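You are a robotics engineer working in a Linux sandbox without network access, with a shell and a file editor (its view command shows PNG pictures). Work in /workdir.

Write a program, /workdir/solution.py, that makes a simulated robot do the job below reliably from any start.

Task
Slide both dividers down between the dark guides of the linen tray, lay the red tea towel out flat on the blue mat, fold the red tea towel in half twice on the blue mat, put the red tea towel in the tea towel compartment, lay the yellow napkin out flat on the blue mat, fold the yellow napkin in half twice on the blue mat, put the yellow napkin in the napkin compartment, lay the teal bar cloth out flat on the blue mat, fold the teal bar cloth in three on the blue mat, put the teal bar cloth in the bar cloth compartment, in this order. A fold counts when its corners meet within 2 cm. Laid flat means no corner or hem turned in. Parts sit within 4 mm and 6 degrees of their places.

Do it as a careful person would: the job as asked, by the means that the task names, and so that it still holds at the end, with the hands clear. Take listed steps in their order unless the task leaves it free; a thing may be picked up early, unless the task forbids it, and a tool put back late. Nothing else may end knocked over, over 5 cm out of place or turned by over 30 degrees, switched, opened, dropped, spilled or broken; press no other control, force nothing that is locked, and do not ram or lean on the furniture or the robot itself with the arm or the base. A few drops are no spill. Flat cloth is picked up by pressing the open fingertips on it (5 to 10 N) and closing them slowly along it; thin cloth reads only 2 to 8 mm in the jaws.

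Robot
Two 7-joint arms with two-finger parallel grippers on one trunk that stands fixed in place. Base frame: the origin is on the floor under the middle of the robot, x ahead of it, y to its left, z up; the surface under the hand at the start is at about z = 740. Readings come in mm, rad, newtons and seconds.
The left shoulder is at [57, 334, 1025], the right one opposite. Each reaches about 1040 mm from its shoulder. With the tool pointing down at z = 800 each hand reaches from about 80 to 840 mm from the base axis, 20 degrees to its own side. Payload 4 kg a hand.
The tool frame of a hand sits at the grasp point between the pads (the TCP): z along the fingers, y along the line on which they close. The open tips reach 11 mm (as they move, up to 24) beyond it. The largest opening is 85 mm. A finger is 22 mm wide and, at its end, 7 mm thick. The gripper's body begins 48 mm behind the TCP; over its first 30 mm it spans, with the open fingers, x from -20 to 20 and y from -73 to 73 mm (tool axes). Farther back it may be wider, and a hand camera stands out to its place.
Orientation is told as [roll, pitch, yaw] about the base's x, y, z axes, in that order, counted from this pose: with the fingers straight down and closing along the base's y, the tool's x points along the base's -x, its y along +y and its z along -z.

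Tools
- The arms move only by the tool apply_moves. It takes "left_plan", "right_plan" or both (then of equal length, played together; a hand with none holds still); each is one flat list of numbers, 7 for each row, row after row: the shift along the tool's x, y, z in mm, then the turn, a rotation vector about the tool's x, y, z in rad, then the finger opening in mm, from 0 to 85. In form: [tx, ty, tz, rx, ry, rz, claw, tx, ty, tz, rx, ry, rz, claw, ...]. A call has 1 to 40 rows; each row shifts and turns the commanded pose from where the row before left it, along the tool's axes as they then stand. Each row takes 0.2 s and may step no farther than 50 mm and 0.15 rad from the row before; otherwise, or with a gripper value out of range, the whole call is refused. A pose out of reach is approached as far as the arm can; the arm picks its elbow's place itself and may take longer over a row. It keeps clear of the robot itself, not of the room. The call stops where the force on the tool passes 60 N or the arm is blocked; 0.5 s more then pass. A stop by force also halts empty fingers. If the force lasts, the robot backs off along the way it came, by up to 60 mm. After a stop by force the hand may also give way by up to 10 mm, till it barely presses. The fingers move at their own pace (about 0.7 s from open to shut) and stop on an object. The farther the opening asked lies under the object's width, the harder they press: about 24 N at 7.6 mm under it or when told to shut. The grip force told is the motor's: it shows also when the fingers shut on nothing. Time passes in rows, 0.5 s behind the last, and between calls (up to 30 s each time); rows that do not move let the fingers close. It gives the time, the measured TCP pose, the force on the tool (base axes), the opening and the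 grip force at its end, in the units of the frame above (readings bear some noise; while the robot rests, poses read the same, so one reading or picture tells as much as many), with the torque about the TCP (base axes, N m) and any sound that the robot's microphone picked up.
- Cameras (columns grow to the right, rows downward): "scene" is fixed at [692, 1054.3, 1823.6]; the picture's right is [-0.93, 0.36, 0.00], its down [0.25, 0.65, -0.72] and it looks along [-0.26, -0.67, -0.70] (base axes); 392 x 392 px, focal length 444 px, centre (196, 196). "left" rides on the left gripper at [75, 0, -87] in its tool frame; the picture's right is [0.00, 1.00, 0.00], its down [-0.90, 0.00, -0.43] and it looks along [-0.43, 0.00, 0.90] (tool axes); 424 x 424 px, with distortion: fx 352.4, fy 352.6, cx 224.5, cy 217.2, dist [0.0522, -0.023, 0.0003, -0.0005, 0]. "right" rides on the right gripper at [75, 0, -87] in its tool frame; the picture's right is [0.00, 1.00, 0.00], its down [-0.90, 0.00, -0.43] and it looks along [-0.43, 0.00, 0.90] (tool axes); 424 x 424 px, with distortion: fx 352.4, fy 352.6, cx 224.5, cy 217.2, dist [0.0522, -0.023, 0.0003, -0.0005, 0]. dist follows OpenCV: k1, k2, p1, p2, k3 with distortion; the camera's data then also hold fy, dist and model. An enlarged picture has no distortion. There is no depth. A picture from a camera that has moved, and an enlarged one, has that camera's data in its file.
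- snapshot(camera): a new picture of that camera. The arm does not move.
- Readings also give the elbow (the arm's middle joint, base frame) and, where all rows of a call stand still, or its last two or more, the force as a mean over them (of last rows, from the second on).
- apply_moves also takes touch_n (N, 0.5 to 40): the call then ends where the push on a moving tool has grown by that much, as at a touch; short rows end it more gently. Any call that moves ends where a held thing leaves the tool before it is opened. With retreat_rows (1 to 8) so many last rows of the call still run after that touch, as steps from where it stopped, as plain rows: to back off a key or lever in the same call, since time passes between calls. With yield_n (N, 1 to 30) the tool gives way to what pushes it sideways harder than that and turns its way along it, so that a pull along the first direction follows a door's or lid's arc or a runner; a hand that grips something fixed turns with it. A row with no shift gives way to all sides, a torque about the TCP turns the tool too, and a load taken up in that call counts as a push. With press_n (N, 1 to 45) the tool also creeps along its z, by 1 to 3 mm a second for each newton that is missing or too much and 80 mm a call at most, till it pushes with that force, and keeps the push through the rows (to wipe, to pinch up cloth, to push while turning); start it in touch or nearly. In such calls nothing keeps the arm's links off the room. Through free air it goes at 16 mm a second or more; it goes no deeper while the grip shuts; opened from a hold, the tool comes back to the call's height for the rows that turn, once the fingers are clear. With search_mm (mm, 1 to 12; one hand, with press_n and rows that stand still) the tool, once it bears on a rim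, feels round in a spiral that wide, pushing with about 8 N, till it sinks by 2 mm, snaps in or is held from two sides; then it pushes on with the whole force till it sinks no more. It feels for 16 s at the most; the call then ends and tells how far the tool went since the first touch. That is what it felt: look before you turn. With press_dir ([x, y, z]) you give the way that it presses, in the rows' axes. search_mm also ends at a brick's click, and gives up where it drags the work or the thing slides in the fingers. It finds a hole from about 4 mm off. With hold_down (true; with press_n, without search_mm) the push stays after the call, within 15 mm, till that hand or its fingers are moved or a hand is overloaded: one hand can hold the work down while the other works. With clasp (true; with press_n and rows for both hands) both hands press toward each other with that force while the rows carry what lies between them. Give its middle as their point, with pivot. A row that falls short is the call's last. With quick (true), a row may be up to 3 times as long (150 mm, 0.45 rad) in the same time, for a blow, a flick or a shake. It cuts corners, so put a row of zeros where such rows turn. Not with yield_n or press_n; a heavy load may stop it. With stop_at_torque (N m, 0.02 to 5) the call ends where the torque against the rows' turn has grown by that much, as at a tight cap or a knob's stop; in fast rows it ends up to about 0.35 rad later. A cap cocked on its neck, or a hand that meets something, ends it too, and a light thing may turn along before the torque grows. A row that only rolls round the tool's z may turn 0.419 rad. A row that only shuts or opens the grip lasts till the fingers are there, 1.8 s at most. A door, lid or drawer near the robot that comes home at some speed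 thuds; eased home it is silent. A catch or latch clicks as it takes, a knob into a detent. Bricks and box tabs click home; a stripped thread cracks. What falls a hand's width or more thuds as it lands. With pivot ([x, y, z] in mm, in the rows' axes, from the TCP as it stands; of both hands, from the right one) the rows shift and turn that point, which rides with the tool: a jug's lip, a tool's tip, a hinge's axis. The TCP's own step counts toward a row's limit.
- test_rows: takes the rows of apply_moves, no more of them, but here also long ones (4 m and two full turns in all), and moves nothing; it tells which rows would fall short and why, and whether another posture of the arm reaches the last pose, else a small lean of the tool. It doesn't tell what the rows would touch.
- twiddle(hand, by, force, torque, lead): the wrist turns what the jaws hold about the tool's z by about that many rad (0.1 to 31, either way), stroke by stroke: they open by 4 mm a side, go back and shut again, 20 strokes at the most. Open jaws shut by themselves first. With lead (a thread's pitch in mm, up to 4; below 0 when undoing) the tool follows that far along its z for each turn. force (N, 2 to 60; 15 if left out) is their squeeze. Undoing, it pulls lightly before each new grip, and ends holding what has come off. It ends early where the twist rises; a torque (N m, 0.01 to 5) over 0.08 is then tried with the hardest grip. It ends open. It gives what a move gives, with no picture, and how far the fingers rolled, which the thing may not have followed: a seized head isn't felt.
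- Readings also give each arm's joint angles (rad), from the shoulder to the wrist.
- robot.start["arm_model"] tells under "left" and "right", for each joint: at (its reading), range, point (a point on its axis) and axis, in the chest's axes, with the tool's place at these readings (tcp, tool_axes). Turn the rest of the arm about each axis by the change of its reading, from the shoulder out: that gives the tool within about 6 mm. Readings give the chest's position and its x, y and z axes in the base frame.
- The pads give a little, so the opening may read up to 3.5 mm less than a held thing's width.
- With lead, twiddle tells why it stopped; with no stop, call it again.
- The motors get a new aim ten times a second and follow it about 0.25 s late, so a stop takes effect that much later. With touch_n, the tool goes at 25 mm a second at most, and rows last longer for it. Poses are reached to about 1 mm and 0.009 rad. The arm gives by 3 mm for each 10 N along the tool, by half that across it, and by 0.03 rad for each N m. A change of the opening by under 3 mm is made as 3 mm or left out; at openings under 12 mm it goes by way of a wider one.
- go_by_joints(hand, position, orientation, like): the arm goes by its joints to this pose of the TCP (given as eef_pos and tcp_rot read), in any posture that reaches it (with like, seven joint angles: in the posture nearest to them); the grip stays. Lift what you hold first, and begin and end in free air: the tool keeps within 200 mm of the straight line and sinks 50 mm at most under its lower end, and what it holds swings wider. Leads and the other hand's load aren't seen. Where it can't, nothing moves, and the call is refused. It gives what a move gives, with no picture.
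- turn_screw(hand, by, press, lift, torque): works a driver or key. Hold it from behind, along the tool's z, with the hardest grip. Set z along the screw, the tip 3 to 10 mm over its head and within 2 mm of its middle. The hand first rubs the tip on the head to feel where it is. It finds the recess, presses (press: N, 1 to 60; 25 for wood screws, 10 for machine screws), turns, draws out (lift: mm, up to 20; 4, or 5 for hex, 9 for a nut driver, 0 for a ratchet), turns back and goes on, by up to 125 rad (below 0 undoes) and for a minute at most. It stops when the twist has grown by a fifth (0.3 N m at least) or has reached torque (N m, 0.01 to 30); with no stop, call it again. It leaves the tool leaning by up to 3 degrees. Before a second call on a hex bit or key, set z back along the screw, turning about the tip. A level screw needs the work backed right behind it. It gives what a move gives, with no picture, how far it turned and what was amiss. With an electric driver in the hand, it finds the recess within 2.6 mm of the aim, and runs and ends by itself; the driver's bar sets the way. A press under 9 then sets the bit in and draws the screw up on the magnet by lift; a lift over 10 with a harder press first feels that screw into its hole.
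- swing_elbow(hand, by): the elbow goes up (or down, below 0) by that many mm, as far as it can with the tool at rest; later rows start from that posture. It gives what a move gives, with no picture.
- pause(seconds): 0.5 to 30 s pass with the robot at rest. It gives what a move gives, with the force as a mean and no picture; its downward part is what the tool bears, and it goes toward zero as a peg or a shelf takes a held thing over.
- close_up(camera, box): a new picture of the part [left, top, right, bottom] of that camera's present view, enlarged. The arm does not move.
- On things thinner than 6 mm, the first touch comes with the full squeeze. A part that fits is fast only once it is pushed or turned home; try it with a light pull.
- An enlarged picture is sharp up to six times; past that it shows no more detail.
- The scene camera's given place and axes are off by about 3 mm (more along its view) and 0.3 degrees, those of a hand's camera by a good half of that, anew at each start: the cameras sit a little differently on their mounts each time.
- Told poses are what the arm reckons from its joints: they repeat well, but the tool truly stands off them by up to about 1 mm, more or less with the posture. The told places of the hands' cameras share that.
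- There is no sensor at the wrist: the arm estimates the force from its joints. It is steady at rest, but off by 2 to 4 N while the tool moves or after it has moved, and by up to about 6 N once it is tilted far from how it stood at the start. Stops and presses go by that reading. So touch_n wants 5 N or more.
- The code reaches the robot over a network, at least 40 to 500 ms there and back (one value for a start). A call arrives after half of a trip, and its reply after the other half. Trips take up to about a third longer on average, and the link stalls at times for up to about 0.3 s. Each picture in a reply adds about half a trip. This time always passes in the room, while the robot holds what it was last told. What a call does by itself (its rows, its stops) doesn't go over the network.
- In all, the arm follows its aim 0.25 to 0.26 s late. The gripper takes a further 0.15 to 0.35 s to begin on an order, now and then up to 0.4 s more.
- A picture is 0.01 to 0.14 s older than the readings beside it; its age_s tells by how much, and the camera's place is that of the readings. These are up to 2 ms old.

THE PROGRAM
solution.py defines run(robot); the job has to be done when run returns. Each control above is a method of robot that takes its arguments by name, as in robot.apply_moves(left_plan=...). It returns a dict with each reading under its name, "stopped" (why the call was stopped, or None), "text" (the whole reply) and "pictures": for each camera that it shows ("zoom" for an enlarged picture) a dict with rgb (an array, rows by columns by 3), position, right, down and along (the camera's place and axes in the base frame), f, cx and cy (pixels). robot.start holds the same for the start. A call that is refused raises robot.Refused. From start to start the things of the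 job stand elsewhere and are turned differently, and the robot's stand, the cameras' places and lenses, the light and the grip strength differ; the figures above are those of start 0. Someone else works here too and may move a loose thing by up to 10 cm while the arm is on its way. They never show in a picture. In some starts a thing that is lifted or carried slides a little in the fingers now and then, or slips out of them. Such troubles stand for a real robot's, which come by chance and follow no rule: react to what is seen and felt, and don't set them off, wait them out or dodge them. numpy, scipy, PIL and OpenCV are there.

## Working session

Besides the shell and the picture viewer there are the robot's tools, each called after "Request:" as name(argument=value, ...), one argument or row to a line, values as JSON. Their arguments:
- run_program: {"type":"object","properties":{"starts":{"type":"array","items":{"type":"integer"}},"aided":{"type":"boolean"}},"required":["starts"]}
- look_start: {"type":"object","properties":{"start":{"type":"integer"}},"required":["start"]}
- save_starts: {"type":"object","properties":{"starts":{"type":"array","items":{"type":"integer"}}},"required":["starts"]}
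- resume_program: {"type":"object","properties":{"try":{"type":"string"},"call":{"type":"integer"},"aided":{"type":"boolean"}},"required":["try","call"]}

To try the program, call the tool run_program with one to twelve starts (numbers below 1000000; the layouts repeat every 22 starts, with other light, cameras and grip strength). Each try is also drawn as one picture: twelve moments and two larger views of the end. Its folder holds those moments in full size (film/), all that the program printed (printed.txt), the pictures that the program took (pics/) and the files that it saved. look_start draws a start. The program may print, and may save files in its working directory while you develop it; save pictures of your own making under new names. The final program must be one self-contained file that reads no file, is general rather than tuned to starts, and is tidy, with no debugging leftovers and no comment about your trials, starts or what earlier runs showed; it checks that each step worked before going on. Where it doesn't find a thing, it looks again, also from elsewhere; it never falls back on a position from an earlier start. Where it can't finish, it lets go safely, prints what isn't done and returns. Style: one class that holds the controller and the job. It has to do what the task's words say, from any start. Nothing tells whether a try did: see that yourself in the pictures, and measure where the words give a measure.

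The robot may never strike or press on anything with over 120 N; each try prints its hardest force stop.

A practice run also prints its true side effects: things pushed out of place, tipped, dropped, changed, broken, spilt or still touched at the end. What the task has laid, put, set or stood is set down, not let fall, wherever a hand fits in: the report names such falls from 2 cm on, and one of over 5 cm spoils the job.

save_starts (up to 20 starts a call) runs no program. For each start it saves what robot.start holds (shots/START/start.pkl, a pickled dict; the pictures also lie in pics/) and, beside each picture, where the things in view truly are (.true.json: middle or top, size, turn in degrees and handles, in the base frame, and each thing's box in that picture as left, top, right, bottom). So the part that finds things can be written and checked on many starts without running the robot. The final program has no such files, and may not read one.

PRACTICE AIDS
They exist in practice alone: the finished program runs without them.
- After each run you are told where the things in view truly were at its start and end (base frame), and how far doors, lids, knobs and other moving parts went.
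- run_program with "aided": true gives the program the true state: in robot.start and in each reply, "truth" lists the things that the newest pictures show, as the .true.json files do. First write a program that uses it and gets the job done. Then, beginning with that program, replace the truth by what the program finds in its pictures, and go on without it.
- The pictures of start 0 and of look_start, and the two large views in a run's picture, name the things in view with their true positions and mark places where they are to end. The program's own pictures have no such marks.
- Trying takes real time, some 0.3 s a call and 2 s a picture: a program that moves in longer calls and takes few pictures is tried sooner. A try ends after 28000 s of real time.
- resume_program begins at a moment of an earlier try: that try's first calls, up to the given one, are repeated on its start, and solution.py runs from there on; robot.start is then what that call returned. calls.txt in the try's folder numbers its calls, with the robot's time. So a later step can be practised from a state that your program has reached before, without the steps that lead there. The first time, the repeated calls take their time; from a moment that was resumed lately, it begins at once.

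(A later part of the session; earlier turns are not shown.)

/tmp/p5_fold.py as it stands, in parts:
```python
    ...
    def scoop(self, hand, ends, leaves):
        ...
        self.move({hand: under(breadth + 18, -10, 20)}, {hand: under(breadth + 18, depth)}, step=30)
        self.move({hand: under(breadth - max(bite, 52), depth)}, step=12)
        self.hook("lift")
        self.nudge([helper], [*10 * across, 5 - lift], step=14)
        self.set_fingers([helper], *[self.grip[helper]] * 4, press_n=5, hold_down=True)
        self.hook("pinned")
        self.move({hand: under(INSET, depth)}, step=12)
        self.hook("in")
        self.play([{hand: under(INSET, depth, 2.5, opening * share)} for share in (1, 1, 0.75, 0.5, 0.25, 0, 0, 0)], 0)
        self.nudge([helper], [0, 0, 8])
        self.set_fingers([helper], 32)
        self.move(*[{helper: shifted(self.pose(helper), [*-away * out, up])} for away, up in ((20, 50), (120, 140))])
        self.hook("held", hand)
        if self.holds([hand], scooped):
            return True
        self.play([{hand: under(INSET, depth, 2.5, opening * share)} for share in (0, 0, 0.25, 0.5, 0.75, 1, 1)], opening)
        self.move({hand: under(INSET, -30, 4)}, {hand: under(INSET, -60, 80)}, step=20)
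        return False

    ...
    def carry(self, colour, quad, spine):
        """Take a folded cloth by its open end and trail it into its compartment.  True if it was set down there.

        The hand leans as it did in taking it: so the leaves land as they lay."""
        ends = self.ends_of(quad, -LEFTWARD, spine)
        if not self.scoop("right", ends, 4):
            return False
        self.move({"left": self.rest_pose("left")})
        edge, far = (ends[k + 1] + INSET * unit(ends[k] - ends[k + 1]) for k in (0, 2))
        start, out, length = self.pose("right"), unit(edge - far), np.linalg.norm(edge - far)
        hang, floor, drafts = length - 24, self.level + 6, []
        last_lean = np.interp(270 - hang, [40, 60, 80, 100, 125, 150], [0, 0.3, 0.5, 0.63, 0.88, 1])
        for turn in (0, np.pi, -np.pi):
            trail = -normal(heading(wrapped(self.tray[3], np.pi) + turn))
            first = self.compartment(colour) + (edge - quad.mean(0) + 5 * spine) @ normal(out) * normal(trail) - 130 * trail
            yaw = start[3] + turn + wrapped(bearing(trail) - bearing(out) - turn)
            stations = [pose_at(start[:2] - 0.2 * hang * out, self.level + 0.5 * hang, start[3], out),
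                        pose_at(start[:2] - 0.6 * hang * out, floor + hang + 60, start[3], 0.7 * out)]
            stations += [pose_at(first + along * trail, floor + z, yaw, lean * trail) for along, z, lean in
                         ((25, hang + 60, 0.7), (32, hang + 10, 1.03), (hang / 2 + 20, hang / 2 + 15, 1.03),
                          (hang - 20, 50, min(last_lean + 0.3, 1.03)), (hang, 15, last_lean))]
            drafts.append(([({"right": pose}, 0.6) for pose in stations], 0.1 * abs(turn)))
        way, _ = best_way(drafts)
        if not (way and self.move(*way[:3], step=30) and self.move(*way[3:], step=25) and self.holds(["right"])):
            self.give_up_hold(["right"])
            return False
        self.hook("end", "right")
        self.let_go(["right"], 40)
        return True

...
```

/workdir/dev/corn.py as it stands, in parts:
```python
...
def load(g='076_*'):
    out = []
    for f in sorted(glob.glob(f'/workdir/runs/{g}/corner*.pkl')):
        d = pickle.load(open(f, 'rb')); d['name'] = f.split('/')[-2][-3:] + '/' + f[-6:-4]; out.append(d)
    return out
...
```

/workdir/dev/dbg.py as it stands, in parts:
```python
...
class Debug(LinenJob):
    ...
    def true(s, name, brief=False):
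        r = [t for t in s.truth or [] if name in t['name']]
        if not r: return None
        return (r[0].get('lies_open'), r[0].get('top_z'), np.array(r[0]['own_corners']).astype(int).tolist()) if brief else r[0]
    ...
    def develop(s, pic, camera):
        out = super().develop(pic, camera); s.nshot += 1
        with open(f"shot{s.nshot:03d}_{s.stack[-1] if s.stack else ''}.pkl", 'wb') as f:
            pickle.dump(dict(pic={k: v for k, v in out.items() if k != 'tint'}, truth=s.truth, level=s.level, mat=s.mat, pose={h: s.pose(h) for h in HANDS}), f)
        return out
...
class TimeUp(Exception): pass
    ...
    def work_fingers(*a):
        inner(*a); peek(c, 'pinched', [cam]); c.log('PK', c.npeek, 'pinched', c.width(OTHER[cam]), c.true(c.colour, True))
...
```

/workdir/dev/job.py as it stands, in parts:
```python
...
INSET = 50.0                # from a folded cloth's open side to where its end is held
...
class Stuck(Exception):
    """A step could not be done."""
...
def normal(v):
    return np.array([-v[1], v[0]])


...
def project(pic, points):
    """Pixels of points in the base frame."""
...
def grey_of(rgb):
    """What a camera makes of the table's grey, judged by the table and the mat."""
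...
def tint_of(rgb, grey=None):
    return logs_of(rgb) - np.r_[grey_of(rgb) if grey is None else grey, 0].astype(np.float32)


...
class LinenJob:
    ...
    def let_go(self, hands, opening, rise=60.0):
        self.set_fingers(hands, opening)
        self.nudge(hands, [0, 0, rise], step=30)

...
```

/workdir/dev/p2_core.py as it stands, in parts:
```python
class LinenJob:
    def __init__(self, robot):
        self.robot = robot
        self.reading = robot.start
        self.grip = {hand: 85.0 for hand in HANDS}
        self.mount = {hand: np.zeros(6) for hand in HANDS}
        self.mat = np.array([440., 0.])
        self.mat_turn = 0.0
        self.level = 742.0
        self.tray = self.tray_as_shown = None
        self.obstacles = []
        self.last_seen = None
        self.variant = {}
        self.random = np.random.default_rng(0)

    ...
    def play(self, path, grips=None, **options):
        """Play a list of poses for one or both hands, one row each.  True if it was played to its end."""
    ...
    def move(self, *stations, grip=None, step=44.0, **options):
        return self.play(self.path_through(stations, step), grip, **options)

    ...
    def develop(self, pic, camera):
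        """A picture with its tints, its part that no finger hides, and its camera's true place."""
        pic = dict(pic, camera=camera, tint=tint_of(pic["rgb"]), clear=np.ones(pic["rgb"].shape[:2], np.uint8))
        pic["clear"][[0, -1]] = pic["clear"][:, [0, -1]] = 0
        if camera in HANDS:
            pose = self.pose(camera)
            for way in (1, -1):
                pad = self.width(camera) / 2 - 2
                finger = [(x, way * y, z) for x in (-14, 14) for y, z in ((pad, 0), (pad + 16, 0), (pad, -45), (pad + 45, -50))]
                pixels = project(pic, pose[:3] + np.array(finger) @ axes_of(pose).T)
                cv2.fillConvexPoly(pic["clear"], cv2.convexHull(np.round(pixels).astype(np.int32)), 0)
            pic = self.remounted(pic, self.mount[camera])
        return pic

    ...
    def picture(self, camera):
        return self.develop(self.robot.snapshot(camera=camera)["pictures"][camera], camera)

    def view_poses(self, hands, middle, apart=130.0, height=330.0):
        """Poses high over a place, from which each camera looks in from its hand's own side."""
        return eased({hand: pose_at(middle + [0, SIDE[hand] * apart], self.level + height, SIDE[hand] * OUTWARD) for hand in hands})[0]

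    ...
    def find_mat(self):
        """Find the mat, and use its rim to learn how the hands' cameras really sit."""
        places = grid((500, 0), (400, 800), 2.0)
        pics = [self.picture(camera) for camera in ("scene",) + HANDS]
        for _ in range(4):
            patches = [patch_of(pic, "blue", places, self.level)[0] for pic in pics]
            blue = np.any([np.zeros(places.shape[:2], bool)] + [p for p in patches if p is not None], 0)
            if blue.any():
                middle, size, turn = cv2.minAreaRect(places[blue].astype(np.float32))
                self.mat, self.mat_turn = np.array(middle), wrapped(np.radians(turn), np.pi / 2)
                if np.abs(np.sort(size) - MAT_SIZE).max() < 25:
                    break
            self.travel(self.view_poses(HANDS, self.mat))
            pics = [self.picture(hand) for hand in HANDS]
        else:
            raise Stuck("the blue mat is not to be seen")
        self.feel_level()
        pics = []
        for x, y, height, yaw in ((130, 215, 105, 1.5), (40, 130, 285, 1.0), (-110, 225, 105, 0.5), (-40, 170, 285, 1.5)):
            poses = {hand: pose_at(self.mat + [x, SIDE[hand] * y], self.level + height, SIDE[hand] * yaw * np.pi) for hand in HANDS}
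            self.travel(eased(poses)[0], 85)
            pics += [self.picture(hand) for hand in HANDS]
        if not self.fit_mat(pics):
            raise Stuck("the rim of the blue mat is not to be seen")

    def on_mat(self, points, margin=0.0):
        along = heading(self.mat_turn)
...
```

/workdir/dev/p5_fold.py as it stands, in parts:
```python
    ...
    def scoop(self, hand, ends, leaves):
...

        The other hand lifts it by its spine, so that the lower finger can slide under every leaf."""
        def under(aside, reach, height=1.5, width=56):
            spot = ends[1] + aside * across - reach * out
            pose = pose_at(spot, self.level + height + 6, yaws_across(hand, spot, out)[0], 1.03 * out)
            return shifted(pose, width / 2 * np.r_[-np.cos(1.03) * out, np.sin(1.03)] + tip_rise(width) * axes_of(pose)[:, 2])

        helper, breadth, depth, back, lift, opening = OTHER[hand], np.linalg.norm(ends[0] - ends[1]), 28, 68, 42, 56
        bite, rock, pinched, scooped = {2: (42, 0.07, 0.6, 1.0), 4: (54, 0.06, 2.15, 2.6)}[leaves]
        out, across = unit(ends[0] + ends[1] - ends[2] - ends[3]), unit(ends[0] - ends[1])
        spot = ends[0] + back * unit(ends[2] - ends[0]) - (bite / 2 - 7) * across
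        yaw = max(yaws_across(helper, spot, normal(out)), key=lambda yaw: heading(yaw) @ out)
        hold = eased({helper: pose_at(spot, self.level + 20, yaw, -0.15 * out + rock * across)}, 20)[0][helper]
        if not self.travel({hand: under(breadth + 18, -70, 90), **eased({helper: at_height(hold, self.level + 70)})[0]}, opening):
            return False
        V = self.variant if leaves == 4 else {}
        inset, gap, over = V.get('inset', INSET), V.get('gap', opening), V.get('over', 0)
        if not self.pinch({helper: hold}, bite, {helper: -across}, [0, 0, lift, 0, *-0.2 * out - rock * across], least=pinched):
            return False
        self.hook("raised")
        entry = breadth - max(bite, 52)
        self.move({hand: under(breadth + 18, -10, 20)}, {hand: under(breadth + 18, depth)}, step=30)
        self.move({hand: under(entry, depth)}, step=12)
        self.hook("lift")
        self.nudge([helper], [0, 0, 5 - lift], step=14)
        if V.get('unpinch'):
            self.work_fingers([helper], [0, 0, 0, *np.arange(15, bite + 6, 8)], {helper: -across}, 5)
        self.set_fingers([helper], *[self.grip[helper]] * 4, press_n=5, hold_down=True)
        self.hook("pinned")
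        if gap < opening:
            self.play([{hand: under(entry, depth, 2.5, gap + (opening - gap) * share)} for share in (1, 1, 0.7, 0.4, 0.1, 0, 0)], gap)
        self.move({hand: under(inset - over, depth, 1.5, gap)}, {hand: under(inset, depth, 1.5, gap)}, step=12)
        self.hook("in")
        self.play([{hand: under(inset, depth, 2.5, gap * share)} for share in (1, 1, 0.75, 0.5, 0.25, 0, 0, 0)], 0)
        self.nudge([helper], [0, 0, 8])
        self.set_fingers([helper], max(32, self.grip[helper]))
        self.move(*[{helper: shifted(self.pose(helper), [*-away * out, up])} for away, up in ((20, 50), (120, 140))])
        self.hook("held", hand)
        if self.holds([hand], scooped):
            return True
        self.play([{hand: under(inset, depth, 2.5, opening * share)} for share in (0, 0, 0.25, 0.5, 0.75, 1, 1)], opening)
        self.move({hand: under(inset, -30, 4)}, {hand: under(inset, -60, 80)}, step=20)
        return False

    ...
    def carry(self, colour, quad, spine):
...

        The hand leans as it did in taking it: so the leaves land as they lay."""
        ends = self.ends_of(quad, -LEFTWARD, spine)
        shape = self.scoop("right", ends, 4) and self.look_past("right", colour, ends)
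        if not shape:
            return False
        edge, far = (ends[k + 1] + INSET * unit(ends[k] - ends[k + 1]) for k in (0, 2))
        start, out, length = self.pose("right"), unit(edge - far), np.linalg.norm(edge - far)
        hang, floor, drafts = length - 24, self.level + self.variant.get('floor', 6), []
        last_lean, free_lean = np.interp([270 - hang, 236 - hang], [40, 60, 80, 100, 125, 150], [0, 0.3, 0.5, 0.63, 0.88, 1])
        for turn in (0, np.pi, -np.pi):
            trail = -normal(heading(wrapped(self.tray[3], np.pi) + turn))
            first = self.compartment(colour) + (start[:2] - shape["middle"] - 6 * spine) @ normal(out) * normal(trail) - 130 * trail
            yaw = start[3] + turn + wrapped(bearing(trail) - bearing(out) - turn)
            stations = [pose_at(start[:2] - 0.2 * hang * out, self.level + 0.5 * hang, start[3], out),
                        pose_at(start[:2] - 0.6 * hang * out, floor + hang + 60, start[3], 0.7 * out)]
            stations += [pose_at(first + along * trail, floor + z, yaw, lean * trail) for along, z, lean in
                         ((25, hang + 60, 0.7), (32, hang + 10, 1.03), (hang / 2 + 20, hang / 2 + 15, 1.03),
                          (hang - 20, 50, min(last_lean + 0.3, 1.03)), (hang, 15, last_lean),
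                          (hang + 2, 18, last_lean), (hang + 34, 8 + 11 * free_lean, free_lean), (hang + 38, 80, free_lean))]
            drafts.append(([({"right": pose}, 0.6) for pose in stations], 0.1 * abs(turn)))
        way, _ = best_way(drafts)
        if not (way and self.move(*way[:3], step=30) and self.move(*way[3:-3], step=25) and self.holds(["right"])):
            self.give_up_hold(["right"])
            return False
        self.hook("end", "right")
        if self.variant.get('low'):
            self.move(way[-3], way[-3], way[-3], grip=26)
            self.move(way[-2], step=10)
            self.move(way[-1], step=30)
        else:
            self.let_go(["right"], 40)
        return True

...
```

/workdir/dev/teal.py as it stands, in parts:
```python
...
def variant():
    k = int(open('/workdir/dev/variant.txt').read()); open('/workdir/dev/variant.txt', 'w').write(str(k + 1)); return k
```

```bash
cd /workdir/dev; mkdir -p bak077; cp p[0-9]_*.py dbg.py bak077/; python3 - <<'E'
def sub(f, *pairs):
    s = open(f).read()
    for a, b in pairs:
        assert s.count(a) == 1, (f, s.count(a), a)
        s = s.replace(a, b)
    open(f, 'w').write(s)
sub('p2_core.py',
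("        self.variant = {}\n", ""),
("        self.mat = np.array([440., 0.])\n", "        self.grey = {}\n        self.mat = np.array([440., 0.])\n"),
('tint=tint_of(pic["rgb"]), clear', 'tint=tint_of(pic["rgb"], self.grey.get(camera)), clear'),
('''    def view_poses(''', '''    def close_up(self, hand, point, half):
        """An enlarged picture that reaches `half` a width round a point."""
        pic = self.picture(hand)
        reach = half * pic["f"] / np.linalg.norm(pic["position"] - point)
        middle = np.clip(project(pic, point), reach, len(pic["rgb"]) - 1 - reach)
        box = [int(edge) for edge in np.r_[middle - reach, middle + reach]]
        return self.develop(self.robot.close_up(camera=hand, box=box)["pictures"]["zoom"], hand)

    def view_poses('''),
('''            raise Stuck("the rim of the blue mat is not to be seen")
''', '''            raise Stuck("the rim of the blue mat is not to be seen")
        self.grey = {pic["camera"]: grey_of(pic["rgb"]) for pic in pics[-2:]}
'''),
('''use its rim to learn how the hands' cameras really sit."""''', '''learn from it how the hands' cameras really sit and see colours."""'''))
sub('p5_fold.py',
('''        V = self.variant if leaves == 4 else {}
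        inset, gap, over = V.get('inset', INSET), V.get('gap', opening), V.get('over', 0)
''', ''),
('''        if V.get('unpinch'):
            self.work_fingers([helper], [0, 0, 0, *np.arange(15, bite + 6, 8)], {helper: -across}, 5)
''', ''),
('''        if gap < opening:
            self.play([{hand: under(entry, depth, 2.5, gap + (opening - gap) * share)} for share in (1, 1, 0.7, 0.4, 0.1, 0, 0)], gap)
        self.move({hand: under(inset - over, depth, 1.5, gap)}, {hand: under(inset, depth, 1.5, gap)}, step=12)
''', '''        self.move({hand: under(INSET - over, depth)}, {hand: under(INSET, depth)}, step=12)
'''),
('under(inset, depth, 2.5, gap * share)', 'under(INSET, depth, 2.5, opening * share)'),
('under(inset, depth, 2.5, opening * share)', 'under(INSET, depth, 2.5, opening * share)'),
('{hand: under(inset, -30, 4)}, {hand: under(inset, -60, 80)}', '{hand: under(INSET, -30, 4)}, {hand: under(INSET, -60, 80)}'),
('bite, rock, pinched, scooped = {2: (42, 0.07, 0.6, 1.0), 4: (54, 0.06, 2.15, 2.6)}[leaves]',
 'bite, rock, over, pinched, scooped = {2: (42, 0.07, 0, 0.6, 1.0), 4: (54, 0.06, 12, 2.15, 2.6)}[leaves]'),
("self.level + self.variant.get('floor', 6), []", "self.level + 6, []"),
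('- 6 * spine) @ normal(out)', '- spine) @ normal(out)'),
('''        if self.variant.get('low'):
            self.move(way[-3], way[-3], way[-3], grip=26)
            self.move(way[-2], step=10)
            self.move(way[-1], step=30)
        else:
            self.let_go(["right"], 40)
''', '''        self.move(way[-3], way[-3], way[-3], grip=26)
        self.move(way[-2], step=10)
        self.move(way[-1], step=30)
'''))
E
./build.sh; cat fake.py; python3 - <<'E'
import json,glob
for d in sorted(glob.glob('/workdir/shots/*'), key=lambda s:int(s.split('/')[-1])):
    f=sorted(glob.glob(d+'/pics/*scene*.true.json'))
    T=json.load(open(f[0])); T=T if isinstance(T,list) else T.get('things',T)
    print(d.split('/')[-1], [(t['name'][:9], [round(v) for v in t.get('centre',t.get('middle',[0,0]))[:2]], t.get('yaw')) for t in T if t['name'] in ('linen tray','blue mat') or 'mat' in t['name']])
E
```

```text
"""A kinematic stand-in for the robot, to catch plain errors and refused rows before a try."""
import sys, pickle; sys.path.insert(0, '/workdir/dev')
from dbg import *
import glob
class Fake(LinenJob):
    def __init__(s, mat, pics=None):
        class R: start = {}
        super().__init__(R()); s.mat = np.array(mat, float); s.tray = np.r_[s.mat + [85, -420], 764, 0, 0, 0]
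        s.P = {h: s.rest_pose(h) for h in HANDS}; s.reading = dict(stopped=None, text=''); s.pics = pics; s.worst = {}
    def log(s, *a): print(*a)
    def pose(s, h): return s.P[h].copy()
    def width(s, h): return max(s.grip[h], 1.5)
    def force(s, h): return np.zeros(3)
    def picture(s, cam): return s.pics.pop(0)
    def play(s, path, grips=None, **o):
        import inspect
        who = [f.function for f in inspect.stack() if f.function not in ('play', 'move', 'nudge', 'set_fingers', '<module>')][0]
        for k, poses in enumerate(path):
            for h, p in poses.items():
                a, b = axes_of(s.P[h]), axes_of(p); ang = Rotation.from_matrix(a.T @ b).magnitude(); d = np.linalg.norm(p[:3] - TIP * b[:, 2] - s.P[h][:3] + TIP * a[:, 2])
                if ang > .15 or d > 50: print('REFUSED', who, ang, d)
                s.P[h] = p
                if grips is not None: s.grip[h] = np.broadcast_to(grips, len(path))[k]
            low = min((arm_of(h, p)[0][4:13, 2] - ARM_RADII[4:13]).min() for h, p in s.P.items()) - s.level
            w = s.worst.setdefault(who, [np.zeros(7), 9, 999, 999]); w[3] = min(w[3], (np.linalg.norm(np.maximum(np.abs(arm_of('right', s.P['right'])[0] - s.tray[:3]) - TRAY / 2, 0), axis=1) - ARM_RADII).min()); w[0] = np.maximum(w[0], faults(s.P, 0)); w[1] = min(w[1], *[wrist_room(h, p) for h, p in s.P.items()]); w[2] = min(w[2], low)
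        return True
    def show(s):
        for k, w in s.worst.items():
            if w[0].max() > 5 or w[1] < .3 or w[2] < 20 or w[3] < 25: print('   ', k, w[0].round(), 'room %.2f low %d tray %d' % tuple(w[1:]))
if __name__ == '__main__':
    from show import load
    for mat in ([440, 10], [440, -90], [440, 210], [490, -140], [390, 10]):
        for colour in ('red', 'teal'):
            c = Fake(mat); print(mat, colour); c.width = lambda h: max(c.grip[h], 1.5)
            def tips_from(hand, colour, az):
                axis = c.work_place()
                out = heading(az); pose = pose_at(axis, c.level + 75, az + SIDE[hand] * np.pi, 0.77 * out)
                c.move(eased({hand: shifted(pose, np.r_[265 * out, 118] - axes_of(pose) @ CAMERA)})[0], grip=85)
                p = c.pose(hand); eye = p[:3] + axes_of(p) @ CAMERA; H = c.pose(OTHER[hand])
                pts = H[:3] + spun(np.array([[30, 20, 0.], [48, 20, 18], [12, 20, 18]]) - [0, 0, 370 if colour == 'red' else 250], H[3])
                return eye, [pts - eye], lambda p: np.zeros(len(p), bool)
            c.side_view = tips_from
            t = np.linspace(0, 6.28, 100); mid = c.mat + ([200, 430] if colour == 'red' else [290, 150])
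            print(c.open_in_air(dict(outline=mid + 80 * heading(t).T, middle=mid), colour)); c.show(); c.worst = {}
            for tr in HANDS:
                top = c.presenting(OTHER[tr], colour, .6); c.P.update(top); c.P.update(c.tracing(tr, top[OTHER[tr]], CLOTHS[colour]['size'][0] - 50, 40)); c.lay_out(tr, colour, .6); print('  tracer', tr); c.show(); c.worst = {}
0 [('blue mat', [0, 0], -90.0)]
1 [('blue mat', [0, 0], -90.0)]
2 [('blue mat', [0, 0], -90.0)]
3 [('blue mat', [0, 0], -90.0)]
4 [('blue mat', [0, 0], -90.0)]
5 [('blue mat', [0, 0], -90.0)]
6 [('blue mat', [0, 0], -90.0)]
7 [('blue mat', [0, 0], -90.0)]
8 [('blue mat', [0, 0], -90.0)]
9 [('blue mat', [0, 0], -90.0)]
10 [('blue mat', [0, 0], -90.0)]
11 [('blue mat', [0, 0], -90.0)]
12 [('blue mat', [0, 0], -90.0)]
13 [('blue mat', [0, 0], -90.0)]
14 [('blue mat', [0, 0], -90.0)]
15 [('blue mat', [0, 0], -90.0)]
16 [('blue mat', [0, 0], -90.0)]
17 [('blue mat', [0, 0], -90.0)]
18 [('blue mat', [0, 0], -90.0)]
19 []
20 [('blue mat', [0, 0], -90.0)]
21 [('blue mat', [0, 0], -90.0)]
```

```bash
cd /workdir/dev; python3 - <<'E'
import json,glob
f=sorted(glob.glob('/workdir/shots/0/pics/*scene*.true.json'))
print(open(f[0]).read()[:1500])
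E
```

```text
{"time_s": 0.0, "things": [{"name": "bamboo divider", "centre": [712.0, -68.0, 766.0], "size": [277.0, 6.0, 40.0], "yaw": -89.0, "tilt": 0, "foot_top_z": [746.0, 786.0], "box": [64, 175, 81, 231]}, {"name": "bamboo divider", "centre": [762.0, -68.0, 766.0], "size": [277.0, 6.0, 40.0], "yaw": -89.0, "tilt": 0, "foot_top_z": [746.0, 786.0], "box": [49, 179, 67, 243]}, {"name": "red tea towel", "centre": [656.0, 425.0, 757.0], "corners": [[556.0, 426.0, 741.0], [667.0, 301.0, 742.0], [773.0, 451.0, 748.0], [672.0, 531.0, 753.0]], "top_z": 793.0, "own_corners": [[727.0, 494.0, 741.0], [773.0, 451.0, 748.0], [735.0, 358.0, 741.0], [574.0, 442.0, 745.0]], "lies_open": 0.23, "box": [84, 289, 162, 370]}, {"name": "blue mat", "top": [440.0, 10.0, 742.0], "size": [480.0, 360.0], "yaw": -90.0}, {"name": "tea towel compartment", "top": [676.0, -410.0, 748.0], "size": [280.0, 175.0], "yaw": -90.0}, {"name": "yellow napkin", "centre": [392.0, 437.0, 756.0], "corners": [[302.0, 474.0, 741.0], [441.0, 320.0, 741.0], [503.0, 421.0, 744.0], [436.0, 550.0, 741.0]], "top_z": 793.0, "own_corners": [[359.0, 529.0, 741.0], [352.0, 403.0, 742.0], [441.0, 320.0, 741.0], [436.0, 550.0, 741.0]], "lies_open": 0.37, "box": [178, 275, 254, 343]}, {"name": "napkin compartment", "top": [495.0, -410.0, 748.0], "size": [280.0, 175.0], "yaw": -90.0}, {"name": "teal bar cloth", "centre": [699.0, 153.0, 764.0], "corners": [[648.0, 138.0, 764.0], [721.0, 74.0, 783.0], [770.0, 190.0, 745.0], [671.0, 265.0, 743.0]]
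```

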